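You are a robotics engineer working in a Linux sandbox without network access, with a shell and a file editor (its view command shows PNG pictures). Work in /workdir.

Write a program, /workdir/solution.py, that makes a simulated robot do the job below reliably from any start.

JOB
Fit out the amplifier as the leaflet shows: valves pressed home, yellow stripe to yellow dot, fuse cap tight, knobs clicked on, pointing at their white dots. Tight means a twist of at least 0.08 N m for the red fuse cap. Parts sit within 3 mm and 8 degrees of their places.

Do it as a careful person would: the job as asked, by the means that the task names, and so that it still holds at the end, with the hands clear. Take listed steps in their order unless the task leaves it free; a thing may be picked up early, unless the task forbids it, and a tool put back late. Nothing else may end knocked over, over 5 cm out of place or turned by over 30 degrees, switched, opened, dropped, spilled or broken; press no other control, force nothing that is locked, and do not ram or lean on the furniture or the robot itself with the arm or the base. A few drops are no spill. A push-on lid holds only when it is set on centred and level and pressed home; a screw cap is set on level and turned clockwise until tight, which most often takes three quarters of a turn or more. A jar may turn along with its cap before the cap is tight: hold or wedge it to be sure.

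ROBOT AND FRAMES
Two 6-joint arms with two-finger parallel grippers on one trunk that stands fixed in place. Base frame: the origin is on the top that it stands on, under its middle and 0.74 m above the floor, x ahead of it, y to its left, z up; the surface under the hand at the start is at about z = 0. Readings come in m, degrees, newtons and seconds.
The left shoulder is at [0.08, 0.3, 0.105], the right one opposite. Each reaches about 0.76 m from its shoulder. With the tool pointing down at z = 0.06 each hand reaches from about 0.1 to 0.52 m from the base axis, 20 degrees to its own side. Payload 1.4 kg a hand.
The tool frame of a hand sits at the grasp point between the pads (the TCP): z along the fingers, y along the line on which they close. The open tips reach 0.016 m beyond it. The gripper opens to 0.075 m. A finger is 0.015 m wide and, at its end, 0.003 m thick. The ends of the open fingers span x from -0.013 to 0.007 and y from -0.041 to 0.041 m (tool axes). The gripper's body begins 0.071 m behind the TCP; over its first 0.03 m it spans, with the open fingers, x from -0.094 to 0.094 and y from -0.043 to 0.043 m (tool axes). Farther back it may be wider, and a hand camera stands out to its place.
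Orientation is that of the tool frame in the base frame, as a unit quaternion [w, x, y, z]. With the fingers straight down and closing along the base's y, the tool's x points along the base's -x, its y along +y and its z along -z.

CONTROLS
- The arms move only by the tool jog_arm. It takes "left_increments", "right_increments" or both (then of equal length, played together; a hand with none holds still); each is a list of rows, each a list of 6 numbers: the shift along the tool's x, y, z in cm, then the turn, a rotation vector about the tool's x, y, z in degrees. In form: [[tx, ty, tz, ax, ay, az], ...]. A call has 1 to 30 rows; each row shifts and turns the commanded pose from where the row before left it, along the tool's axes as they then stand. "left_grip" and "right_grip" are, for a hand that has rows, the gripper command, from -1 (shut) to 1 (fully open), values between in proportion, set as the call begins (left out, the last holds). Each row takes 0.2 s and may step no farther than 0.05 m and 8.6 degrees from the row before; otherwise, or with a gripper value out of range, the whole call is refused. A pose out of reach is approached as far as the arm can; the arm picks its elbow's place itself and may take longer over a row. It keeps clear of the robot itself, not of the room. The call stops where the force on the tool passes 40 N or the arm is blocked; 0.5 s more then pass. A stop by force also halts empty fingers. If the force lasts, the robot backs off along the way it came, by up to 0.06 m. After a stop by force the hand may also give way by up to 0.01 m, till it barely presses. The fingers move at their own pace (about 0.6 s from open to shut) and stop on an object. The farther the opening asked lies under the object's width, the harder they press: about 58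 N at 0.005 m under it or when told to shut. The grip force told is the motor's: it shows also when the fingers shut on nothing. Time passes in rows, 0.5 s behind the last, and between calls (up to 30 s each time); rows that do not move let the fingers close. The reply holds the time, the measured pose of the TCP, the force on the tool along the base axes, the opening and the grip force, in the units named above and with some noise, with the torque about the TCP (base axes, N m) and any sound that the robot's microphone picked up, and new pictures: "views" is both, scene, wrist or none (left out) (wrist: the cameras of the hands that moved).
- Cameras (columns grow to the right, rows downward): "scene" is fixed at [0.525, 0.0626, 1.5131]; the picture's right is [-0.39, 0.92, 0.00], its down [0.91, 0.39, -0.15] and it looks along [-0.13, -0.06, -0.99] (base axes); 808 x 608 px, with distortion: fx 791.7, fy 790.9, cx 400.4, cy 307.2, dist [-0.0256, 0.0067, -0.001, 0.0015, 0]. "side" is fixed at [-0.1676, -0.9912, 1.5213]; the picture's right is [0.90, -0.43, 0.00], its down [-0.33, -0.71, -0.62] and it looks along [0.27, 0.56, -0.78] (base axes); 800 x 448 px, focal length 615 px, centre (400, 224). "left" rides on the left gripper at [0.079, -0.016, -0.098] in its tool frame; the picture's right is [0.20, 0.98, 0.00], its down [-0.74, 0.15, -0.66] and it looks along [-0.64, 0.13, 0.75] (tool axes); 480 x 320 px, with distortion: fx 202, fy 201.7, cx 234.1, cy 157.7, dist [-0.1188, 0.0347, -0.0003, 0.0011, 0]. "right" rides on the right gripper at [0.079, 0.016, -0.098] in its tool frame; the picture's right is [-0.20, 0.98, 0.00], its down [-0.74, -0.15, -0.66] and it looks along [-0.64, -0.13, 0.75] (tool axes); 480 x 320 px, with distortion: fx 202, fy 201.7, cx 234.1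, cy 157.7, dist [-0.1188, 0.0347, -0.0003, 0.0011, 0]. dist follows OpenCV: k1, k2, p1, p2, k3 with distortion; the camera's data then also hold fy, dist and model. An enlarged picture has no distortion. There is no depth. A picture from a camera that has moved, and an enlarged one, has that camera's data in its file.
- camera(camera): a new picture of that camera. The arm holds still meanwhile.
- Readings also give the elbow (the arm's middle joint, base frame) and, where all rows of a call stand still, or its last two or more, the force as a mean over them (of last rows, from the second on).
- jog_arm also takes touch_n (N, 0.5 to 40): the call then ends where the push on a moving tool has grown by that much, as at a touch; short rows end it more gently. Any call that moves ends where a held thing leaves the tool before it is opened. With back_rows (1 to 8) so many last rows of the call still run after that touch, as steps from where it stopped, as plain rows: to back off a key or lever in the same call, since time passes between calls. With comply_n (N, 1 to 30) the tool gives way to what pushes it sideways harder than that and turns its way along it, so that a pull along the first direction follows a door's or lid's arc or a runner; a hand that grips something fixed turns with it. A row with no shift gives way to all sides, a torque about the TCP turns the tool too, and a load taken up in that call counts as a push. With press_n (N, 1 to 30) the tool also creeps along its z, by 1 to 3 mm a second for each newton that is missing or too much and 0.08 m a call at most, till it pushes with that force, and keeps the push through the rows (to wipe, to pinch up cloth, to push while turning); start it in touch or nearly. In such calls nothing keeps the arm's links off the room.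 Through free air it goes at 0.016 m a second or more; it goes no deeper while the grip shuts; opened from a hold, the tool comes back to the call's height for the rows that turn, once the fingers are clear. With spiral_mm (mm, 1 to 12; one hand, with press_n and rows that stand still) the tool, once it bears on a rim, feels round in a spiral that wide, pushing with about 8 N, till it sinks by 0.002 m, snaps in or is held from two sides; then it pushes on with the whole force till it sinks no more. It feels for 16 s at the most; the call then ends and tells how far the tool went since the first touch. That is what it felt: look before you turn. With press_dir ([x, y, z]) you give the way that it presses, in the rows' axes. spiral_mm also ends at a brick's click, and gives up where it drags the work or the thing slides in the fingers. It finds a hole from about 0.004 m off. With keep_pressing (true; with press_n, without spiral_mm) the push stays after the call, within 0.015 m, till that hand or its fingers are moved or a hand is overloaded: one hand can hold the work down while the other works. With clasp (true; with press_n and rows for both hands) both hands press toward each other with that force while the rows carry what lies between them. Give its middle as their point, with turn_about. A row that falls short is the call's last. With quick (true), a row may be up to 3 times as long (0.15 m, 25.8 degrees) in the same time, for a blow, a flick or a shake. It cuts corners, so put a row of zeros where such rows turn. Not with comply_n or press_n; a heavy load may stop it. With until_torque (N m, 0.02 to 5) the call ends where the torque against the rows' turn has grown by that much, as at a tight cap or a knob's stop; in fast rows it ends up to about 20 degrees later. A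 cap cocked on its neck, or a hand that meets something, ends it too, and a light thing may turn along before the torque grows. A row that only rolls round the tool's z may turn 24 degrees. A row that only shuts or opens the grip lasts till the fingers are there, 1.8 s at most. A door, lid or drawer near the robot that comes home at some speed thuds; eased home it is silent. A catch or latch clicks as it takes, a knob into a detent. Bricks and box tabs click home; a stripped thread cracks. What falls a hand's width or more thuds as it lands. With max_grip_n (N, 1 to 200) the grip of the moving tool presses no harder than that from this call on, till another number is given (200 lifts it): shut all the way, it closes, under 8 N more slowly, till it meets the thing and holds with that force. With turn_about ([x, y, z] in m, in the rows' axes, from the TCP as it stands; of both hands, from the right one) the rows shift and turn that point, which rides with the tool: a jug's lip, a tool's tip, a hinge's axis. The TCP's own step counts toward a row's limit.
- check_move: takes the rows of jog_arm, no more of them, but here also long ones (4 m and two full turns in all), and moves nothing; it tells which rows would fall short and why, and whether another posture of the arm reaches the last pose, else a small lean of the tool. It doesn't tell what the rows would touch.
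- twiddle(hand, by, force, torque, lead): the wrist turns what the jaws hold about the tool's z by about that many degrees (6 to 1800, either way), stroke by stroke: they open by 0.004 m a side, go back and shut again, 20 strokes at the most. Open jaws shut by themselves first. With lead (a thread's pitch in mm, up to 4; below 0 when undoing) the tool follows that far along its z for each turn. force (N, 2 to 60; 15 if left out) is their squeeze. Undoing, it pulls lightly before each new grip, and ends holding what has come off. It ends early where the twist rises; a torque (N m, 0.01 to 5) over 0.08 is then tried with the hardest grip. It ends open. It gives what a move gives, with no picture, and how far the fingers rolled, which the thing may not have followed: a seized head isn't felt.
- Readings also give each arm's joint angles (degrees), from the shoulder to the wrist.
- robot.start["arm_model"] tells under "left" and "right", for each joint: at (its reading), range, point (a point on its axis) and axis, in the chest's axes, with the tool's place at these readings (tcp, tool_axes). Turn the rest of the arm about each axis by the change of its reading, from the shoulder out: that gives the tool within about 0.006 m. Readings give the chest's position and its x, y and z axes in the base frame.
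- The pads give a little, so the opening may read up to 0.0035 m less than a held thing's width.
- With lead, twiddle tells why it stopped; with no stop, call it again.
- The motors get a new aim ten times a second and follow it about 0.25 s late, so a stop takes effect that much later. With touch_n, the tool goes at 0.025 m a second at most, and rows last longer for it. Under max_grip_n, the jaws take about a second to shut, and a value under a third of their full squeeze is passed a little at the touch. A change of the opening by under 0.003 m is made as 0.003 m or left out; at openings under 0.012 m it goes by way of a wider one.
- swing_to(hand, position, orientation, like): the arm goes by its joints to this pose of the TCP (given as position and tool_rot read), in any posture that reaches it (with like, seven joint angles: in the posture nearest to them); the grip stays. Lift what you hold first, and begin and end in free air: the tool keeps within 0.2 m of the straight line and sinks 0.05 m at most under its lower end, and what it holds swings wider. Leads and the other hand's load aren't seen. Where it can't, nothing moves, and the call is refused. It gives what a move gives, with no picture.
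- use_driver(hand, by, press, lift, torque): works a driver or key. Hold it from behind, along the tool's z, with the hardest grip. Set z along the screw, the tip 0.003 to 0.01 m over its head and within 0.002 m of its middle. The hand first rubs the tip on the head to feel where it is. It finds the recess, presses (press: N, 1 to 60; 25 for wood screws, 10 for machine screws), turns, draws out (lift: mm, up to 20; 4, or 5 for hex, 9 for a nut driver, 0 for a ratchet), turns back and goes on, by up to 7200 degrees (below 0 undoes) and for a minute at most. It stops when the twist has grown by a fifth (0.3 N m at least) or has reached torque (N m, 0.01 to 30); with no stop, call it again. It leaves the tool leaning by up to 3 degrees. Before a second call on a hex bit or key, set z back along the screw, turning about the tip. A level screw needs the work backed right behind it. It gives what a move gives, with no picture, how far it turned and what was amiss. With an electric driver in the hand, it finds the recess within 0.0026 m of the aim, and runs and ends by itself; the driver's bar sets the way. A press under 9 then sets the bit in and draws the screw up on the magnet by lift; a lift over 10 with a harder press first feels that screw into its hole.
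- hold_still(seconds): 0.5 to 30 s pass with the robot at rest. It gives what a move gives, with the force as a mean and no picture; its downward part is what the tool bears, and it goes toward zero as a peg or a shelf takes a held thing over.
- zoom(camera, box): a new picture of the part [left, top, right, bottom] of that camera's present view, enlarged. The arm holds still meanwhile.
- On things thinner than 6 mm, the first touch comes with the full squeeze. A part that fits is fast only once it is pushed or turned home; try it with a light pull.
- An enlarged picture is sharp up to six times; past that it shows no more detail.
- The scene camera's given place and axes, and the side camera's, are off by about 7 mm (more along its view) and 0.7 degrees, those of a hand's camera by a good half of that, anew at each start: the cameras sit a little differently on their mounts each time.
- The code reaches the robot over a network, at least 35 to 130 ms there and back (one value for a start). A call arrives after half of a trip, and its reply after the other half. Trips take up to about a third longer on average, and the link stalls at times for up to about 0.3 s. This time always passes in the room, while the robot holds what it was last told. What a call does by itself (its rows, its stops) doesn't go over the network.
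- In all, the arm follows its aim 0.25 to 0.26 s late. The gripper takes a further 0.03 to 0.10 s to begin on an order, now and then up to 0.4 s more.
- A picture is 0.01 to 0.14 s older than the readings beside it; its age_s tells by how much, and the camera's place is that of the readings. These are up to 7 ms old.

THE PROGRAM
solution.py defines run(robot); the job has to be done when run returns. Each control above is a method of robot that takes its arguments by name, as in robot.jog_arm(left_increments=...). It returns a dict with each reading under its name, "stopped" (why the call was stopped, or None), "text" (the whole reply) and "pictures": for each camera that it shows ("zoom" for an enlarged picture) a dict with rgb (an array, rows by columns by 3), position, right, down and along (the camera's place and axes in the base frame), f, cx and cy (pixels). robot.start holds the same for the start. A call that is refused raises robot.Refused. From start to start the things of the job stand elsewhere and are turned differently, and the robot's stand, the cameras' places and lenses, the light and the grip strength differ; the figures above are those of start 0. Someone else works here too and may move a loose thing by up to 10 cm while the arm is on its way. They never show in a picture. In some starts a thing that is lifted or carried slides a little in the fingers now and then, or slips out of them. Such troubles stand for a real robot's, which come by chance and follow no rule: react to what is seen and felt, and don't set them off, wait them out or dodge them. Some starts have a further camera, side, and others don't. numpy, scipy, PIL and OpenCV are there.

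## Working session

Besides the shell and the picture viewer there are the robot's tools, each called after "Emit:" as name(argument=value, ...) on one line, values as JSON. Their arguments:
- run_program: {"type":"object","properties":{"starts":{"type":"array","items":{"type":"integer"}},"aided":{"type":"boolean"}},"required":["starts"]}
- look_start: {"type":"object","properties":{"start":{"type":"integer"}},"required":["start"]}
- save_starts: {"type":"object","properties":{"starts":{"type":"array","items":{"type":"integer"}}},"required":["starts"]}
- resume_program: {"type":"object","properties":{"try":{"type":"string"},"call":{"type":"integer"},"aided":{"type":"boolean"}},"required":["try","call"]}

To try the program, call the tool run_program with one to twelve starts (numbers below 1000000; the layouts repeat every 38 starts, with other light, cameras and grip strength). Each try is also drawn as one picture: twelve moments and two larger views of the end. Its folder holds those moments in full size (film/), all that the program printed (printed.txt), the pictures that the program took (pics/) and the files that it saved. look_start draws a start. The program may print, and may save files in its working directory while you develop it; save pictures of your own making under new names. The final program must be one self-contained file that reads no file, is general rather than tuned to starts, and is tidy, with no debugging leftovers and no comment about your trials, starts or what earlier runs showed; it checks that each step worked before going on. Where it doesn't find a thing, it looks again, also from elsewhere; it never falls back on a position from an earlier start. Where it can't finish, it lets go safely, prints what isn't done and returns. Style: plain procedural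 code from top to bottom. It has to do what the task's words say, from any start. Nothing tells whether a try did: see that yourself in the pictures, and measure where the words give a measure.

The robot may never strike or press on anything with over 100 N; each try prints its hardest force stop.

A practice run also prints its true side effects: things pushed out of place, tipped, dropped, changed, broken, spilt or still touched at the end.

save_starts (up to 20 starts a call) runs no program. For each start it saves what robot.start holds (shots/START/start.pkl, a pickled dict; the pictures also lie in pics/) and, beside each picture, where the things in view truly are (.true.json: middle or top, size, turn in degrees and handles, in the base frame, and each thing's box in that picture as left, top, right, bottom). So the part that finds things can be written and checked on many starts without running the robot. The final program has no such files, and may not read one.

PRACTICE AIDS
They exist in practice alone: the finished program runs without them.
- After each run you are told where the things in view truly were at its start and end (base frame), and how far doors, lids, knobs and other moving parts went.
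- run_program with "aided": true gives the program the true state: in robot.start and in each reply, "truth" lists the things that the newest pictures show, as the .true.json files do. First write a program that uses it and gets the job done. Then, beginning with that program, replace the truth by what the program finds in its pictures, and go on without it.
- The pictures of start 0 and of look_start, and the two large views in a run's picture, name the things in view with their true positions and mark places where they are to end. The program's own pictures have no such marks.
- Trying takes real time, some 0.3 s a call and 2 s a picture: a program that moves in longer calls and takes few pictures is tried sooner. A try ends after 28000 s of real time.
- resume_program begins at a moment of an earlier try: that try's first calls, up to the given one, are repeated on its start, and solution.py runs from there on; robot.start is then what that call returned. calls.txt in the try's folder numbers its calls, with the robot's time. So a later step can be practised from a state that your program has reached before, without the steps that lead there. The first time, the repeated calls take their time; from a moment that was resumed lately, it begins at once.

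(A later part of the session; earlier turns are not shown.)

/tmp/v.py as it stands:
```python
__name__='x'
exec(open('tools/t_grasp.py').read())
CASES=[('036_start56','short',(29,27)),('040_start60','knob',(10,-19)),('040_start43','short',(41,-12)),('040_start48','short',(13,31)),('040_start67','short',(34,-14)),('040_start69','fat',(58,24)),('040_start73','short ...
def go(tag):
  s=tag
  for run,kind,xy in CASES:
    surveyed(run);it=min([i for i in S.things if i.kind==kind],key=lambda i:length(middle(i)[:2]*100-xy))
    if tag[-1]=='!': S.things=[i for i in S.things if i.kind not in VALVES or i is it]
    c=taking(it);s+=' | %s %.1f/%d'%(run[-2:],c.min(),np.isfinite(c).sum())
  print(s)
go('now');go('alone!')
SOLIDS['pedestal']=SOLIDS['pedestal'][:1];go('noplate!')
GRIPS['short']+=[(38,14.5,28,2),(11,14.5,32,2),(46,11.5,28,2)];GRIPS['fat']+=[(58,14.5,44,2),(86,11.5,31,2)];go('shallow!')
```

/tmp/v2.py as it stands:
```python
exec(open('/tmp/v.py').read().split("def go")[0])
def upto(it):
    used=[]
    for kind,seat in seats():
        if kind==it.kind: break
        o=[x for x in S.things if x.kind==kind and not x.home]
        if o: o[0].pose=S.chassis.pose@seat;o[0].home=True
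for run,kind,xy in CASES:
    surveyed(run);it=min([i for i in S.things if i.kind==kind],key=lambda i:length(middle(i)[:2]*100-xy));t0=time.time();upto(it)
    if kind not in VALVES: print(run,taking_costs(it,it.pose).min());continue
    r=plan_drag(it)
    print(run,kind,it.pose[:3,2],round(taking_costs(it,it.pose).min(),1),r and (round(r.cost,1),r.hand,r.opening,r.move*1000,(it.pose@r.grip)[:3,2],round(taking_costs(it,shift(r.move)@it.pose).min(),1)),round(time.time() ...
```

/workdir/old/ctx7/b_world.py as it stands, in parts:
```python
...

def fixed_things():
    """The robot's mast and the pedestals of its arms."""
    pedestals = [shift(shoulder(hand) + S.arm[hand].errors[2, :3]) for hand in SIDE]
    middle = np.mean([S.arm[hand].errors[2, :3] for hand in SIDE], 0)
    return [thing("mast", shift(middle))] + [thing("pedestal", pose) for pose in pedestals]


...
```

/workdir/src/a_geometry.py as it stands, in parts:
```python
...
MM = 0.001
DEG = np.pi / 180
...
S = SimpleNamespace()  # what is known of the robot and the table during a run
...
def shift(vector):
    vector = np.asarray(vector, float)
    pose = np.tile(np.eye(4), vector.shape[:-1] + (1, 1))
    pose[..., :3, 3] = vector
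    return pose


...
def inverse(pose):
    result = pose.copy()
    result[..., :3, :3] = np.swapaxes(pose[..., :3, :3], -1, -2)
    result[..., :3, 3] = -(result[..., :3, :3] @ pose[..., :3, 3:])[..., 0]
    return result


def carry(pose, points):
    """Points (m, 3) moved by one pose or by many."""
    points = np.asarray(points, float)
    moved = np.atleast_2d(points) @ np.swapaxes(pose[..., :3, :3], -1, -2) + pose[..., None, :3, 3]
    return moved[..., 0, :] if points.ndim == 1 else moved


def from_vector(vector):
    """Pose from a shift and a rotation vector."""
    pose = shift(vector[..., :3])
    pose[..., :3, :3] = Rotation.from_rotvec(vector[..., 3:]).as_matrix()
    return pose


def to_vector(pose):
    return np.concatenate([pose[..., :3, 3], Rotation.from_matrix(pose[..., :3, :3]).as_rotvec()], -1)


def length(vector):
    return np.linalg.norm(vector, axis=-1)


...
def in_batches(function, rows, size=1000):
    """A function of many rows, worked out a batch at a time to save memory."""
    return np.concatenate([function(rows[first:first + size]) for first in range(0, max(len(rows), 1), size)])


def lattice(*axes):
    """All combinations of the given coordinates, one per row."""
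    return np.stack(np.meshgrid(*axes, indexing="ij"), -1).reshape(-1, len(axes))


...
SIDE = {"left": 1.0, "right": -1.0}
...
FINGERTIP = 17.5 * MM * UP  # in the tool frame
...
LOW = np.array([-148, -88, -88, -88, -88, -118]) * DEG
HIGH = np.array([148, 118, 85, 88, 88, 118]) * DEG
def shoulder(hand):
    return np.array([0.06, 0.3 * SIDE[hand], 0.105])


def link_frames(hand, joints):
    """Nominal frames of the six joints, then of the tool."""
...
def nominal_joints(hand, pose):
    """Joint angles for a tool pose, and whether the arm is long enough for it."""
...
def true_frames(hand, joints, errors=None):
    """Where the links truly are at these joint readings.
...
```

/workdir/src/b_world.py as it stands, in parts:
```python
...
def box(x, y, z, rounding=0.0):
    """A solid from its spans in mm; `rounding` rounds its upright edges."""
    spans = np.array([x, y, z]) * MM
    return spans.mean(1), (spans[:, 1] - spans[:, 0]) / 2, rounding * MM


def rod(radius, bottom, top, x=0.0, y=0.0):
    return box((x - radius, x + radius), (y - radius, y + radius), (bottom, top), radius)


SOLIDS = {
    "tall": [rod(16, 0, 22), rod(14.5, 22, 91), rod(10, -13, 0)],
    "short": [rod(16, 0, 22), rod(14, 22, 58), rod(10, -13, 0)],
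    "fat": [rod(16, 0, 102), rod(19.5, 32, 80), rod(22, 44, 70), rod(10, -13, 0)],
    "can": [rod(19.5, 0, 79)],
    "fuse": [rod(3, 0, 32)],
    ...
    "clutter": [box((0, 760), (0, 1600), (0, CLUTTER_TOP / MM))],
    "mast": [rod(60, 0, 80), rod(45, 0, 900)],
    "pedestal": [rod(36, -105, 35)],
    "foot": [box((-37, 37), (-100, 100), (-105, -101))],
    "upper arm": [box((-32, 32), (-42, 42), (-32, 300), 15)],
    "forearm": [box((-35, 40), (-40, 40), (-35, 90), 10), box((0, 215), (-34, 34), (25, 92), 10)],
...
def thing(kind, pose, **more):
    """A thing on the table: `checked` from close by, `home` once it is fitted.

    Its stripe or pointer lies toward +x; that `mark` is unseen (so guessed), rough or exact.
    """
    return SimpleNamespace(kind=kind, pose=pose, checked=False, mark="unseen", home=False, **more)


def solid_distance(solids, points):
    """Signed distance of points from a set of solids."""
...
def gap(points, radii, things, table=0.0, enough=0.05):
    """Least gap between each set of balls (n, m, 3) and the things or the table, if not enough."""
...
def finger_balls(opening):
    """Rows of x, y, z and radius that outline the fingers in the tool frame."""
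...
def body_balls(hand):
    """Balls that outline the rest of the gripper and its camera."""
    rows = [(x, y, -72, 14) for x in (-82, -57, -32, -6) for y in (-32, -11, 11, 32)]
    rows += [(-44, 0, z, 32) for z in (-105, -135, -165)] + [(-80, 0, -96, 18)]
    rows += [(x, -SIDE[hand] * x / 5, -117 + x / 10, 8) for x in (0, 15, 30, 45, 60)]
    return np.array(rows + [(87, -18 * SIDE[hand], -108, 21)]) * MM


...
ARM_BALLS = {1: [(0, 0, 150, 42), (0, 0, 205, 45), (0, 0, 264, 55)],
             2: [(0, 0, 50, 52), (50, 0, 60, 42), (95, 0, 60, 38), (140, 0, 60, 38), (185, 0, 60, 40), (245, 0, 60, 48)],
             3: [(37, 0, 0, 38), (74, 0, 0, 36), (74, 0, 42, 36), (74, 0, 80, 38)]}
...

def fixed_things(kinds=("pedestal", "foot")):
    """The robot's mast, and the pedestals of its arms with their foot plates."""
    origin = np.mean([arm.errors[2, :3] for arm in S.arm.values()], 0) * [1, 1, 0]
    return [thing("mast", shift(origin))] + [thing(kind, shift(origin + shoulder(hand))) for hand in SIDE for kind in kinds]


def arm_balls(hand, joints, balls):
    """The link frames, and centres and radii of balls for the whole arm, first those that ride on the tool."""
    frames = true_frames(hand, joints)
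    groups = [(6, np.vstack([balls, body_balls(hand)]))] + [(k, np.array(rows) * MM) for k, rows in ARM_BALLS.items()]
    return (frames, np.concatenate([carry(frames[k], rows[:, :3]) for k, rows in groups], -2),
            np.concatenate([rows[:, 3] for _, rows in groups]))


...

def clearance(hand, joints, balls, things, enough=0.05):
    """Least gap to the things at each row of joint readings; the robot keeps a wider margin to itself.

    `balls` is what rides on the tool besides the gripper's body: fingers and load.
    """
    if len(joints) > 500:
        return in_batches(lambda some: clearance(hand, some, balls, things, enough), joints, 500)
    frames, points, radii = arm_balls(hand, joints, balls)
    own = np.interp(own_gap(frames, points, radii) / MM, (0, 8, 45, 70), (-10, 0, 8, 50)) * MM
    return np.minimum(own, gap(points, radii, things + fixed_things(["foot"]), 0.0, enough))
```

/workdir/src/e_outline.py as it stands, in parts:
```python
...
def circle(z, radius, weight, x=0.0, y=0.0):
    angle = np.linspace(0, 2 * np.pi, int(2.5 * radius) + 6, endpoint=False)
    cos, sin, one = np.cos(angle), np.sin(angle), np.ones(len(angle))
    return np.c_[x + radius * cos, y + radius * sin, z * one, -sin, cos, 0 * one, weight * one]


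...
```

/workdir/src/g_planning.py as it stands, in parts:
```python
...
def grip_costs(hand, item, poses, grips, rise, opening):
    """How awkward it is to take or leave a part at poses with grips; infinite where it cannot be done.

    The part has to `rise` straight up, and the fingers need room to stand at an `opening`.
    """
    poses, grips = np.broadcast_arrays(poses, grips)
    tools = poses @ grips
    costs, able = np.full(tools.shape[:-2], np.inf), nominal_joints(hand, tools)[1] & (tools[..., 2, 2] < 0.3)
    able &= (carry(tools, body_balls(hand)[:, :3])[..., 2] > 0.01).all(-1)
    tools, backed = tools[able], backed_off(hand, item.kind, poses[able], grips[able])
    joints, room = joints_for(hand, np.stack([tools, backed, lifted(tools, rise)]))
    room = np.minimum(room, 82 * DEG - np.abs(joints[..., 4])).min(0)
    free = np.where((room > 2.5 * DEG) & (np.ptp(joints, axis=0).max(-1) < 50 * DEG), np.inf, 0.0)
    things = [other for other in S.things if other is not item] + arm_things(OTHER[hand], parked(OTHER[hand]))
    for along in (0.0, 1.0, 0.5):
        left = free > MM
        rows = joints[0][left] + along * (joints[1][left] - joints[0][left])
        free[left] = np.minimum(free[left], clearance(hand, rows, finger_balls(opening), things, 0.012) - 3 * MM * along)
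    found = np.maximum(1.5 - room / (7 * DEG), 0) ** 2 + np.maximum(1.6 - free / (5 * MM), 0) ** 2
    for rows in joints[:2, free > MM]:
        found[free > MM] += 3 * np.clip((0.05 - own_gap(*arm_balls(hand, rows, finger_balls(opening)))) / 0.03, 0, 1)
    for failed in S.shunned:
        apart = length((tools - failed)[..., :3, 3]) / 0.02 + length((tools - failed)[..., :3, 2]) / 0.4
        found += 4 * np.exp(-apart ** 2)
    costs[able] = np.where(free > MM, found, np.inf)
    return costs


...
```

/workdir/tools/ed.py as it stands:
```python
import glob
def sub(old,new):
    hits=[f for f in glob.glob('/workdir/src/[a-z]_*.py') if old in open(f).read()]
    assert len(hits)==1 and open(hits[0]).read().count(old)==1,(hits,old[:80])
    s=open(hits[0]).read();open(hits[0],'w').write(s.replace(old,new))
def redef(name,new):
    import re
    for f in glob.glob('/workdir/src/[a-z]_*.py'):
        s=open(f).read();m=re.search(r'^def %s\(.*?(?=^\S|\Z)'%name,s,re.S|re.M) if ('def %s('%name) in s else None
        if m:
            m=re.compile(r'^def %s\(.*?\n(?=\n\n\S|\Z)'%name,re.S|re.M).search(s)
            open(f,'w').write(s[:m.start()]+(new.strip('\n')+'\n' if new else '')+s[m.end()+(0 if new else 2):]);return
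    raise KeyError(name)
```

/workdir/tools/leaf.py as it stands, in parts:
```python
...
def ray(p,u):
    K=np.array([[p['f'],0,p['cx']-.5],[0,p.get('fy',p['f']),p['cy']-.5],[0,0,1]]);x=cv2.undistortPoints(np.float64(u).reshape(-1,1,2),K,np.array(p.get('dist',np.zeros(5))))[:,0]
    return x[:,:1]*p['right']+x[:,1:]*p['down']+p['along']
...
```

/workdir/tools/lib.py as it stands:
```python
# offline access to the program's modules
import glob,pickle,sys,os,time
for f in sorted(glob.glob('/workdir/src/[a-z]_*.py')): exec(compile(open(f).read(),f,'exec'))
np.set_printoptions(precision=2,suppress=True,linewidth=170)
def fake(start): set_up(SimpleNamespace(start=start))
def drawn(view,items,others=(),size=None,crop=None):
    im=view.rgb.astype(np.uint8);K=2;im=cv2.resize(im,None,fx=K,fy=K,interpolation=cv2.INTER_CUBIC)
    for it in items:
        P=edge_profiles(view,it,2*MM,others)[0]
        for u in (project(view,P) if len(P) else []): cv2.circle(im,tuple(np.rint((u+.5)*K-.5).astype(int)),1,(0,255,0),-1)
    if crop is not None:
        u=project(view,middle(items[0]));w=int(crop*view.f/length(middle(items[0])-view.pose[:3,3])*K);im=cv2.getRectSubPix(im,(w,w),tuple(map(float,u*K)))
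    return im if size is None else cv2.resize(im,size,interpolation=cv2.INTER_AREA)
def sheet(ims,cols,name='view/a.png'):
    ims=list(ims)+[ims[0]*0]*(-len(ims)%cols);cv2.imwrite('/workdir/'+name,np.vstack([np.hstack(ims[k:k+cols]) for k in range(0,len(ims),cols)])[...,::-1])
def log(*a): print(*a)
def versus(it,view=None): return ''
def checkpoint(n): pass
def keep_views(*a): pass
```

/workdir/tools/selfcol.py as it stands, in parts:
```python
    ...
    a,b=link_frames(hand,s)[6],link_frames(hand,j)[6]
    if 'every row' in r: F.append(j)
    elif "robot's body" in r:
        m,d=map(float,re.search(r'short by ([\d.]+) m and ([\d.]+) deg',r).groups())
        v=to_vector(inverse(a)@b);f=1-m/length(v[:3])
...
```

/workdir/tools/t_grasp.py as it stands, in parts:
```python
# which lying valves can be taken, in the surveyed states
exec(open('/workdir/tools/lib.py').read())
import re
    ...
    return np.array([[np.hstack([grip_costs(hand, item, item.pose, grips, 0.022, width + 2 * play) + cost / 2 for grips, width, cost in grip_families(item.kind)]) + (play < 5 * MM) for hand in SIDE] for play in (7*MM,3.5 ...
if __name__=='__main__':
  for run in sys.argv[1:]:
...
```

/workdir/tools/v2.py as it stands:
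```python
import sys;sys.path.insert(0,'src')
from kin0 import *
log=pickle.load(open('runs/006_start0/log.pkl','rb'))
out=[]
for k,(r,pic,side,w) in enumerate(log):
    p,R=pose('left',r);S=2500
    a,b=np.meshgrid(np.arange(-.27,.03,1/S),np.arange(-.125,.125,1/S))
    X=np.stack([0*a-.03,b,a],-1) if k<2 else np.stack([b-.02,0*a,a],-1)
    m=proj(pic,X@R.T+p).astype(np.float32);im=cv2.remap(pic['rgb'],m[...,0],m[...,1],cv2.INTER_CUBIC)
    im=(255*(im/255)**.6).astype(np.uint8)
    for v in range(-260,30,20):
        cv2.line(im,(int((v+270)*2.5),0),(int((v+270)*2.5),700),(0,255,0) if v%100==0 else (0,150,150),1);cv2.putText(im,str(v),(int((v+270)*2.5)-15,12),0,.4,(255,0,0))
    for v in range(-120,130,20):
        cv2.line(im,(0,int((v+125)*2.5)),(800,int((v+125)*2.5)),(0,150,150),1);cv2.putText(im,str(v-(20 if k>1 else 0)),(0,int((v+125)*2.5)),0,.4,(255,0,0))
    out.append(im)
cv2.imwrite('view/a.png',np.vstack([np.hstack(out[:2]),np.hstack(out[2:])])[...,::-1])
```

```bash
cd /workdir; export OMP_NUM_THREADS=1 OPENBLAS_NUM_THREADS=1; cat > tools/selfcol2.py <<'E'
import re,collections
exec(open('/workdir/tools/lib.py').read())
D=pickle.load(open('runs/041_start48/probe.pkl','rb'))
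c=collections.Counter(re.sub(r'[-\d.]+','#',r)[:110] for _,_,r in D)
S.arm={h:SimpleNamespace(errors=np.zeros((4,6))) for h in SIDE}
hand='left';balls=np.vstack([finger_balls(.03),body_balls(hand)])
def parts(j):
    fr=link_frames(hand,j);at=carry(fr[6],balls[:,:3]);o=[]
    for kind,f in (("upper arm",fr[1]),("forearm",fr[2]),('pedestal',shift(shoulder(hand))),('foot',shift(shoulder(hand))),('mast',np.eye(4))):
        d=solid_distance(SOLIDS[kind],carry(inverse(f),at))-balls[:,3];o.append((round(d.min()*1000),(balls[d.argmin(),:3]*1000).round().astype(int)))
    return o
B=[];F=[]
for a,b,r in D:
    v=to_vector(inverse(a)@b)
    if 'every row' in r: F+=[nominal_joints(hand,a@from_vector(v*f))[0] for f in np.linspace(.3,1,15)]
    elif "row 5 (row 5: the arm would meet the robot's body" in r:
        m=float(re.search(r'short by ([\d.]+) m',r)[1]);f=1-m/length(v[:3]);B.append(nominal_joints(hand,a@from_vector(v*f))[0])
        F+=[nominal_joints(hand,a@from_vector(v*g))[0] for g in np.linspace(.3,1,15) if g<f-.02]
B=np.array(B);F=np.array(F)
if __name__=='__main__':
  for k,n in c.most_common(5): print(n,k)
  for j in B[:25]:
    o=parts(j);t=link_frames(hand,j)[6];print((j/DEG).round(),[x[0] for x in o],o[0][1],o[2][1],round(length((carry(t,FINGERTIP)-shoulder(hand))[:2])*1000))
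  print(len(B),np.percentile([[x[0] for x in parts(j)] for j in B],[0,5,50,95,100],axis=0));print(np.percentile([[x[0] for x in parts(j)] for j in F[::3]],[0,1,5,20],axis=0))
E
python3 tools/selfcol2.py
```

```text
611 left hand would fall short: row # (row #: the arm would meet the robot's body; short by # m and # degrees; no 
82 left hand would fall short: row #, # (row #: the arm would meet the robot's body; short by # m and # degrees; 
7 left hand would fall short: row #, #, # (row #: the arm would meet the robot's body; short by # m and # degree
[-26.  -8.  52.  60. -17.  -4.] [-13, 42, 9, 22, 164] [  87  -18 -108] [  87  -18 -108] 115
[ 74. -35.  58.  60.  14. -71.] [21, 42, 48, 21, 331] [ -6  32 -72] [ -6  32 -72] 138
[  1. -17.  51.  73.   5. -61.] [11, 32, 31, 40, 169] [ -2  23 -35] [ 5 16 16] 85
[ 14. -19.  53.  71.   2. -16.] [-12, 33, 13, 30, 205] [  87  -18 -108] [  87  -18 -108] 63
[ 4.  8. 42. 71.  6.  7.] [-5, 33, 32, 47, 274] [  87  -18 -108] [  87  -18 -108] 92
[ 13.  -8.  54.  70.  -0. -58.] [7, 34, 22, 22, 195] [ -4  25 -44] [ 0 16 16] 74
[ 61.   2.  41.  69.  13. -19.] [13, 35, 41, 17, 307] [  87  -18 -108] [  87  -18 -108] 117
[-50.  -6.  50.  72.  -9.  76.] [30, 33, 39, 21, 119] [ -4 -25 -44] [  5 -16  16] 91
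[  9.  -9.  51.  71.  14. -51.] [12, 33, 21, 25, 188] [ -2  23 -35] [ 5 16 16] 70
[ 22.  -4.  47.  67. -17.   1.] [-12, 36, 22, 61, 251] [  87  -18 -108] [  87  -18 -108] 109
[ 57. -17.  55.  57.  10.  31.] [3, 45, 19, 10, 297] [  87  -18 -108] [  87  -18 -108] 129
[ 33. -25.  53.  70.   1. -21.] [2, 34, 19, 35, 214] [  87  -18 -108] [  87  -18 -108] 78
[ 36. -12.  53.  70.  12. -48.] [12, 35, 23, 17, 238] [ -4  25 -44] [ 5 16 16] 73
[ 32. -10.  54.  64.  -4. -12.] [-13, 39, 7, 20, 229] [  87  -18 -108] [  87  -18 -108] 75
[-79.  -5.  43.  64.  13.   2.] [2, 39, 19, 30, 48] [  87  -18 -108] [  87  -18 -108] 139
[-90. -31.  57.  54.   9. -25.] [0, 46, 18, 22, 50] [  87  -18 -108] [  87  -18 -108] 133
[-37. -21.  51.  74.  -4.  59.] [8, 31, 31, 42, 152] [ -2 -23 -35] [  5 -16  16] 85
[ -26.  -12.   51.   83.   16. -116.] [2, 24, 21, 28, 146] [-39  21 -26] [-5 16 16] 73
[-47.  -9.  43.  79.   8. -82.] [40, 27, 54, 38, 63] [ 4 18 -2] [ 0 16 16] 106
[79. -0. 41. 69.  9.  1.] [4, 35, 31, 28, 315] [  87  -18 -108] [  87  -18 -108] 124
[ 79. -27.  57.  59.   5. -78.] [27, 43, 56, 12, 336] [ -6  32 -72] [ -6  32 -72] 136
[ 89. -22.  50.  63.  14. -51.] [46, 39, 64, 32, 345] [ -4  25 -44] [ -6  32 -72] 134
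[ 56.  -9.  50.  67.   3. -32.] [28, 37, 40, 14, 277] [  87  -18 -108] [ 5 16 16] 90
[-33. -16.  52.  77. -10.  82.] [6, 29, 23, 30, 157] [ -2 -23 -35] [  0 -16  16] 75
[81. 13. 35. 73.  8.  3.] [15, 32, 57, 23, 343] [  87  -18 -108] [  87  -18 -108] 120
611 [[-18.   22.    1.   -3.  -27. ]
 [ -8.5  28.   10.5   9.5  53.5]
 [  8.   36.   30.   31.  226. ]
 [ 62.   46.   72.   86.  348. ]
 [158.   52.  190.  131.  359. ]]
[[ -9.    23.    10.    -3.   -18.  ]
 [  0.    26.    19.89  16.    14.89]
 [ 10.    27.45  31.    26.    44.  ]
 [ 26.    31.    48.    41.   131.8 ]]
```

```bash
cd /workdir; export OMP_NUM_THREADS=1 OPENBLAS_NUM_THREADS=1; cat > /tmp/sc.py <<'E'
__name__='x'
exec(open('tools/selfcol2.py').read())
B=B[B[:,0]>-55*DEG];F=F[F[:,0]>-55*DEG][::4];print(len(B),len(F))
# hand: segments in tool frame; body: segments in upper arm frame (1) or swing frame (0)
def dist(fr,hp,bp,k):
    P=carry(inverse(fr[k])@fr[6],np.linspace(hp[:3],hp[3:6],12)*MM)/MM;a,b=bp[:3],bp[3:6]
    t=np.clip((P-a)@(b-a)/((b-a)@(b-a)+1e-9),0,1);return length(P-a-t[...,None]*(b-a)).min(1)-hp[6]-bp[6]
fb,ff=link_frames(hand,B),link_frames(hand,F)
def model(p,fr):
    H=p[:21].reshape(3,7);Q=p[21:].reshape(-1,7)
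    return np.array([dist(fr,h,q,k) for h in H for q,k in zip(Q,(1,0,1))])
best=None
for seed in range(6):
    R=np.random.default_rng(seed)
    p0=np.array([-44,0,-166,-44,0,-70,40, -20,0,-60,0,0,0,25, 87,-18,-108,60,-10,-108,10, 0,0,0,0,0,264,55, 0,0,-100,0,0,0,55, 0,0,0,0,0,30,60],float)+R.normal(0,10,42)*(seed>0)
    r=least_squares(lambda p:np.r_[model(p,fb).min(0),np.minimum(model(p,ff).min(0),0),(p-p0)*.03],p0,loss='soft_l1',max_nfev=40)
    e=model(r.x,fb);print(seed,round(r.cost),np.percentile(e.min(0),[1,10,50,90,99]),np.bincount(e.argmin(0),minlength=9))
    if best is None or r.cost<best.cost: best=r
print(best.x.reshape(-1,7).round())
E
timeout 550 python3 /tmp/sc.py
```

```text
523 927
0 399 [-1.98 -0.76  0.1   2.66  5.66] [  0   0 400   0   0  78   0   0  45]
1 517 [-2.26 -1.27  0.27  2.57  9.59] [115   0 150  51   0  83  30   0  94]
2 324 [-2.1  -0.74  0.06  1.86  4.85] [  0   0 397   0   0  50   0   0  76]
3 327 [-1.64 -0.88  0.18  1.65  6.15] [142   0  52 111   0  33 104   0  81]
4 270 [-1.57 -0.91  0.24  1.67  3.57] [  0   0  58   0   0 274   0   0 191]
5 332 [-1.53 -0.76  0.24  2.1   4.82] [  0   0 384   2   0  39   0   0  98]
[[ -44.   -1. -151.   -5.    2.  -46.   10.]
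 [ -47.    3. -194.  -37.    7.  -40.   10.]
 [ -40.   -0. -201.  -37.    2. -146.   10.]
 [  -7.    4.   -1.   15.  -18.  264.   46.]
 [   8.  -21. -103.    2.  -15.   10.   57.]
 [  19.   -0.  -28.  197.    2.   67.   -8.]]
```

```bash
cd /workdir; export OMP_NUM_THREADS=1 OPENBLAS_NUM_THREADS=1; cat > /tmp/sc.py <<'E'
__name__='x'
exec(open('tools/selfcol2.py').read())
B=B[B[:,0]>-55*DEG];F=F[F[:,0]>-55*DEG][::2]
fb,ff=link_frames(hand,B),link_frames(hand,F)
# greedy sphere pairs: (tool point, body point) whose distance is nearly the same for many boundary samples and never less for free ones
pts=lattice(np.arange(-100,101,20),(-40,-20,0,20,40),np.arange(-200,21,20))*MM
best=[];left=np.ones(len(B),bool);C={k:lattice(np.arange(-40,41,20),[0],zs)*MM for k,zs in((1,np.arange(-40,260,20)),(0,np.arange(-110,40,20)))};C[2]=lattice(np.arange(0,260,20),[0],(20,40,60,80))*MM
Db=[];M=[];N=[]
for k,cs in C.items():
    Pb,Pf=(carry(inverse(f[k])@f[6],pts).astype(np.float32) for f in (fb,ff))
    for c in cs:
        db=length(Pb-c.astype(np.float32));m=np.minimum(np.sort(length(Pf-c.astype(np.float32)),0)[2],np.sort(db,0)[3]);Db.append(db<m+.002);M.append(m);N.append((k,c*1000))
Db=np.array(Db);M=np.array(M)
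for _ in range(12):
    hit=Db[:,left].sum(1)*(M<.14);i,k=np.unravel_index(hit.argmax(),hit.shape);print(hit.max(),N[i],pts[k]*1000,round(M[i,k]*1000));left&=~Db[i,:,k]
print(left.sum())
im=np.full((500,1000,3),255,np.uint8)
for J,c in((F,(0,200,0)),(B,(255,0,0))):
    for j in J/DEG: cv2.circle(im,(int(j[2]*6),int(500-j[3]*5.5)),2,c,-1);cv2.circle(im,(int(750+j[5]*2),int(500-(j[2]*1.6+j[3]-60)*4)),2,c,-1)
sheet([im],1)
E
timeout 550 python3 /tmp/sc.py
```

```text
329 (2, array([240.,   0.,  60.])) [ -40.    0. -180.] 61
59 (2, array([240.,   0.,  80.])) [ -40.    0. -180.] 79
44 (2, array([240.,   0.,  80.])) [ -60.    0. -200.] 57
27 (2, array([240.,   0.,  60.])) [ -40.    0. -160.] 80
8 (1, array([20.,  0.,  0.])) [-40.   0. -80.] 75
8 (1, array([20.,  0.,  0.])) [ 80. -20. -80.] 38
7 (0, array([ 20.,   0., -10.])) [  0.  40. -60.] 50
7 (2, array([240.,   0.,  20.])) [ -40.  -20. -200.] 3
5 (0, array([-20.,   0., -50.])) [100. -40. -20.] 45
4 (2, array([220.,   0.,  20.])) [ -20.   40. -200.] 13
3 (1, array([20.,  0., 80.])) [ 100.  -20. -140.] 36
3 (2, array([240.,   0.,  20.])) [ -20.   40. -180.] 33
19
```

View /workdir/view/a.png

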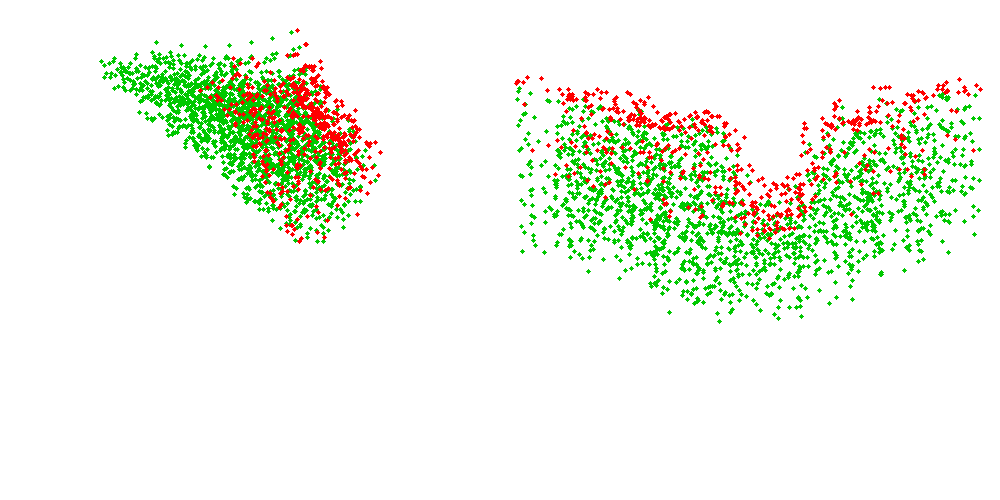

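```bash
cd /workdir; export OMP_NUM_THREADS=1 OPENBLAS_NUM_THREADS=1; cat > /tmp/sc.py <<'E'
__name__='x'
exec(open('tools/selfcol2.py').read())
print(D[0][2]);print(D[5][2])
def G(J):
    fr=link_frames(hand,J);at=carry(fr[6],balls[:,:3])
    return np.array([(solid_distance(SOLIDS[k],carry(inverse(f),at))-balls[:,3]).min(-1) for k,f in (("upper arm",fr[1]),('pedestal',shift(shoulder(hand))),('foot',shift(shoulder(hand))),('mast',np.eye(4)))]).T*1000,carry(fr[6],FINGERTIP)-shoulder(hand)*[1,1,0]
gb,tb=G(B);gf,tf=G(F)
im=np.full((600,1200,3),255,np.uint8)
for g,t,c in((gf,tf,(0,200,0)),(gb,tb,(255,0,0))):
    for a,p in zip(g,t):
        cv2.circle(im,(int(300-p[1]*1200),int(400-p[0]*1200)),2,c,-1)
        if a[3]>60: cv2.circle(im,(int(700+a[0]*5),int(590-a[2]*5)),2,c,-1)
cv2.rectangle(im,(180,356),(420,444),(0,0,0));cv2.line(im,(700,0),(700,600),(0,0,0));cv2.line(im,(600,490),(1200,490),(0,0,0))
sheet([im],1)
E
timeout 550 python3 /tmp/sc.py
```

```text
left hand would fall short: row 5 (row 5: the arm would meet the robot's body; short by 0.085 m and 0.0 degrees; no clear posture reaches the last pose from here)
left hand would fall short: row 5 (row 5: the arm would meet the robot's body; short by 0.044 m and 0.0 degrees; no clear posture reaches the last pose from here)
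```

View /workdir/view/a.png

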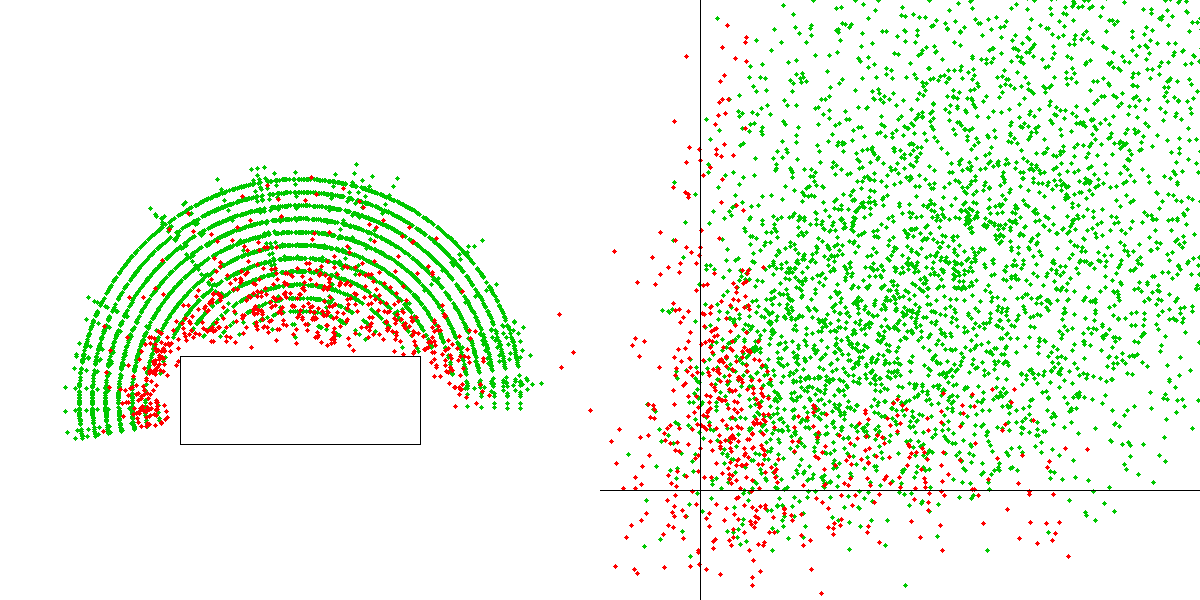

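```bash
cd /workdir; export OMP_NUM_THREADS=1 OPENBLAS_NUM_THREADS=1; cat > /tmp/sc2.py <<'E'
exec(open('/tmp/sc.py').read().split('im=np.full')[0].replace('print(D[0][2]);print(D[5][2])',''))
sel=(gb[:,0]>16)&(gb[:,3]>50);print(sel.sum())
def at(J): return carry(link_frames(hand,J)[6],balls[:,:3])-shoulder(hand)*[1,1,0]
ab,af=at(B[sel]),at(F[gf[:,1]<130])
def tent(p,n=4):
    w,l0,l1,h=p;return [box((-w,w),(-y,y),(0,z),10) for y,z in zip(np.linspace(l0,l1,n),np.linspace(h/n/2,h-h/n/2,n))]
def g(S_,a): return (solid_distance(S_,a)-balls[:,3]).min(-1)*1000
for p in (36,100,35,67),(36,100,35,50),(36,100,35,90),(36,100,20,67),(32,100,30,60):
    T=tent(p,8);print(p,np.percentile(g(T,ab),[0,5,25,50,75,95,100]),np.percentile(g(T,af),[0,.5,2]))
T=[box((-36,36),(-y,y),(0,z),10) for y,z in ((100,8),(85,24),(68,40),(52,56))]+[rod(36,0,140)]
print(np.percentile(g(T,ab),[0,5,25,50,75,95,100]),np.percentile(g(T,af),[0,.5,2]))
gt=g(T,at(B));print('upper',np.percentile(gb[(gt>18)&(gb[:,3]>50),0],[0,5,25,50,75,90,95,100]))
m=(gt>18)&(gb[:,0]>15);print('mast',np.sort(gb[m,3]).round())
print('free mast',np.sort(gf[:,3])[:20].round())
E
timeout 550 python3 /tmp/sc2.py
```

```text
172
(36, 100, 35, 67) [-4.29  5.95 13.45 20.45 26.81 34.33 37.53] [-2.9  10.11 16.39]
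(36, 100, 35, 50) [-4.29  6.41 15.59 22.74 28.68 36.06 40.02] [-2.13 10.23 17.04]
(36, 100, 35, 90) [-4.29  5.32 12.3  18.02 25.08 31.58 34.33] [-4.29  9.99 15.62]
(36, 100, 20, 67) [-3.75  6.32 14.71 21.56 27.86 34.88 38.94] [-2.9  10.11 16.62]
(32, 100, 30, 60) [-4.29  8.74 16.98 22.88 28.52 35.31 38.99] [-2.46 13.69 19.78]
[-4.95  5.18 12.72 18.15 24.34 31.45 34.41] [-4.29  9.86 14.88]
upper [-13.    -5.     2.31   7.75  23.08  44.88  55.34  77.54]
mast [-27. -23. -16. -15.  10.  33.  34.  39.  44.  50.  52.  55.  55.  58.  60.  60.  62.  62.  62.  63.  63.  63.  67.  67.  71.  73.  75.  75.  76.  76.  77.  78.  79.
  79.  89.  92. 107. 122. 267. 293. 296. 301. 315. 319. 322. 322. 324. 324. 325. 325. 326. 329. 329. 331. 331. 332. 333. 334. 334. 334. 335. 335. 336. 336. 337. 337.
 337. 339. 339. 342. 344. 344. 345. 346. 347. 347. 348. 348. 349. 349. 349. 351. 352. 352. 353. 353. 353. 353. 354. 355. 355. 355. 355. 356. 356. 357. 357. 358. 359.]
free mast [-18. -13.  -7.  -7.  -5.  -2.  -1.  -0.   0.   1.   1.   1.   1.   3.   3.   3.   4.   4.   5.   6.]
```

```bash
cd /workdir; export OMP_NUM_THREADS=1 OPENBLAS_NUM_THREADS=1; cat > /tmp/sc2.py <<'E'
exec(open('/tmp/sc.py').read().split('im=np.full')[0].replace('print(D[0][2]);print(D[5][2])',''))
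sel=(gb[:,0]>14)&(gb[:,3]>50);print(sel.sum())
for op in (0,.03,.075):
  balls=np.vstack([finger_balls(op),body_balls(hand)])
  def at(J): return carry(link_frames(hand,J)[6],balls[:,:3])-shoulder(hand)*[1,1,0]
  ab=at(B[sel])
  def g(S_,a): return (solid_distance(S_,a)-balls[:,3]).min(-1)*1000
  for w,l,h,r in (36,100,67,0),(36,100,40,0),(36,100,100,0),(36,100,67,30):
    print(op,w,l,h,r,np.percentile(g([box((-w,w),(-l,l),(0,h),r)],ab),[0,5,25,50,75,95,100]))
balls=np.vstack([finger_balls(.03),body_balls(hand)]);T=[box((-36,36),(-100,100),(0,67))];gt=g(T,at(B));print('upper',np.percentile(gb[(gt>18)&(gb[:,3]>50),0],[0,5,25,50,75,90,95,100]))
print('mast',np.sort(gb[(gt>18)&(gb[:,0]>15),3]).round())
E
timeout 550 python3 /tmp/sc2.py
```

```text
182
0 36 100 67 0 [-3.65  2.83  9.63 14.2  19.65 24.55 28.23]
0 36 100 40 0 [-3.3   7.01 13.02 18.48 22.62 31.33 34.62]
0 36 100 100 0 [-17.54  -9.86  -0.8    7.21  14.12  22.42  27.83]
0 36 100 67 30 [-0.33  7.6  17.47 20.32 23.23 26.01 28.51]
0.03 36 100 67 0 [-10.96  -3.99  -0.81   4.     7.76  12.86  19.32]
0.03 36 100 40 0 [-8.68 -1.53  3.72  7.27 11.67 17.82 24.08]
0.03 36 100 100 0 [-19.56 -10.96  -3.63   0.74   5.46  11.92  15.15]
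0.03 36 100 67 30 [-4.29  2.22  6.36  9.07 10.86 13.68 19.34]
0.075 36 100 67 0 [-19.68 -16.86 -14.09  -9.46  -4.82   8.42  18.29]
0.075 36 100 40 0 [-17.69 -14.92  -7.05  -2.35   2.54  14.42  21.41]
0.075 36 100 100 0 [-26.42 -23.85 -17.51 -13.26  -6.19   8.27  18.29]
0.075 36 100 67 30 [-17.12 -14.33 -11.07  -7.53  -1.71  10.43  19.21]
upper [-17.1   -9.55  -2.2    3.84   7.58  10.82  12.57  14.13]
mast [-27. -23. -16. -15.]
```

```bash
cd /workdir; export OMP_NUM_THREADS=1 OPENBLAS_NUM_THREADS=1; grep -n "own_gap\|arm_balls" src/*.py tools/dry.py | cut -c1-110; cat > /tmp/e.py <<'E'
exec(open('tools/ed.py').read())
sub('''    "mast": [rod(60, 0, 80), rod(45, 0, 900)],
    "pedestal": [rod(36, -105, 35)],
    "foot": [box((-37, 37), (-100, 100), (-105, -101))],
''','''    "mast": [rod(58, 0, 80), rod(42, 0, 900)],
    "pedestal": [rod(36, -105, 35), box((-37, 37), (-100, 100), (-105, -101))],
    "base": [box((-36, 36), (-100, 100), (-105, -38), 30)],  # the robot keeps its hand clear of this
''')
redef('fixed_things','''
def fixed_things():
    """The robot's mast and the pedestals of its arms."""
    origin = np.mean([arm.errors[2, :3] for arm in S.arm.values()], 0) * [1, 1, 0]
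    return [thing("mast", shift(origin))] + [thing("pedestal", shift(origin + shoulder(hand))) for hand in SIDE]
''')
redef('arm_balls','')
redef('own_gap','''
def own_gap(hand, joints, balls):
    """Room between what rides on the tool and the rest of its arm, both as they are and as the robot reckons them."""
    balls, true, read = np.vstack([balls, body_balls(hand)]), true_frames(hand, joints), link_frames(hand, joints)
    upper, fore, read_upper, base = (
        (solid_distance(SOLIDS[kind], carry(inverse(frame) @ tools, balls[:, :3])) - balls[:, 3]).min(-1)
        for kind, frame, tools in (("upper arm", true[1], true[6]), ("forearm", true[2], true[6]),
                                   ("upper arm", read[1], read[6]), ("base", shift(shoulder(hand)), read[6])))
    return np.where(fore > 8 * MM, np.minimum(upper - 2 * MM, np.minimum(read_upper, base) - 12 * MM), -1.0)
''')
redef('clearance','''
def clearance(hand, joints, balls, things, enough=0.05):
    """Least gap between an arm and the things or the robot itself, at each row of joint readings.

    `balls` is what rides on the tool besides the gripper's body: fingers and load.
    """
    if len(joints) > 500:
        return in_batches(lambda some: clearance(hand, some, balls, things, enough), joints, 500)
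    frames = true_frames(hand, joints)
    groups = [(6, np.vstack([balls, body_balls(hand)]))] + [(k, np.array(rows) * MM) for k, rows in ARM_BALLS.items()]
    points = np.concatenate([carry(frames[k], rows[:, :3]) for k, rows in groups], -2)
    radii = np.concatenate([rows[:, 3] for _, rows in groups])
    return np.minimum(own_gap(hand, joints, balls), gap(points, radii, things + fixed_things(), 0.0, enough))
''')
sub('''3 * np.clip((0.05 - own_gap(*arm_balls(hand, rows, finger_balls(opening)))) / 0.03, 0, 1)''','''np.clip(2 - own_gap(hand, rows, finger_balls(opening)) / 0.015, 0, 2)''')
E
python3 /tmp/e.py;  python3 /tmp/v2.py | sed 's/np.float64//g'; python3 - <<'E'
exec(open('/workdir/tools/lib.py').read())
S.arm={h:SimpleNamespace(errors=np.zeros((4,6))) for h in SIDE}
R=np.random.default_rng(0);J=R.uniform(LOW,HIGH,(20000,6));J=J[J[:,2]>-60*DEG]
fr=true_frames('left',J)
for k,rows in ARM_BALLS.items():
    r=np.array(rows)*MM;g=gap(carry(fr[k],r[:,:3]),r[:,3],fixed_things()[1:2],-1.);print(k,np.percentile(g,[0,1,10,50])*1000)
E
```

```text
src/b_world.py:156:def arm_balls(hand, joints, balls):
src/b_world.py:164:def own_gap(frames, points, radii):
src/b_world.py:179:    frames, points, radii = arm_balls(hand, joints, balls)
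src/b_world.py:180:    own = np.interp(own_gap(frames, points, radii) / MM, (0, 8, 45, 70), (-10, 0, 8, 50)) *
src/g_planning.py:63:        found[free > MM] += 3 * np.clip((0.05 - own_gap(*arm_balls(hand, rows, finger_bal
036_start56 short [ 1.    0.03 -0.08] inf ((14.6), 'left', 0.021, array([-95.95,  -3.24,   0.  ]), array([-0.33, -0.01, -0.94]), (4.6)) 2.8
040_start60 1.618574461627912
040_start43 short [-0.43  0.89 -0.13] inf ((1.6), 'right', 0.024, array([23.88,  2.36,  0.  ]), array([ 0.06, -0.12, -0.99]), (0.5)) 3.1
040_start48 short [ 0.33 -0.94 -0.1 ] inf ((9.5), 'left', 0.021, array([71.03, 11.81,  0.  ]), array([-0.5 , -0.08, -0.86]), (1.5)) 2.6
040_start67 short [-0.94 -0.33 -0.12] inf ((1.8), 'right', 0.021, array([ -8.55, -22.43,   0.  ]), array([ 0.36,  0.12, -0.93]), (0.5)) 3.2
040_start69 fat [0.27 0.96 0.1 ] inf ((1.8), 'left', 0.033, array([23.93,  1.79,  0.  ]), array([ 0.19,  0.04, -0.98]), (0.5)) 2.7
040_start73 short [-0.19  0.98 -0.05] inf ((1.9), 'right', 0.024, array([24.  ,  0.45,  0.  ]), array([ 0.01, -0.05, -1.  ]), (0.6)) 3.1
040_start42 short [-0.1   0.99 -0.1 ] 3.1 ((1.6), 'left', 0.024, array([-21.9 ,   9.81,   0.  ]), array([ 0.01, -0.1 , -0.99]), (0.5)) 3.1
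036_start58 0.0
036_start54 1.0031798055404855
036_start52 1.6224069874216493
1 [13.64 25.97 42.94 50.  ]
2 [-68.2  -37.62  42.22  50.  ]
3 [-73.63 -49.32  39.9   50.  ]
```

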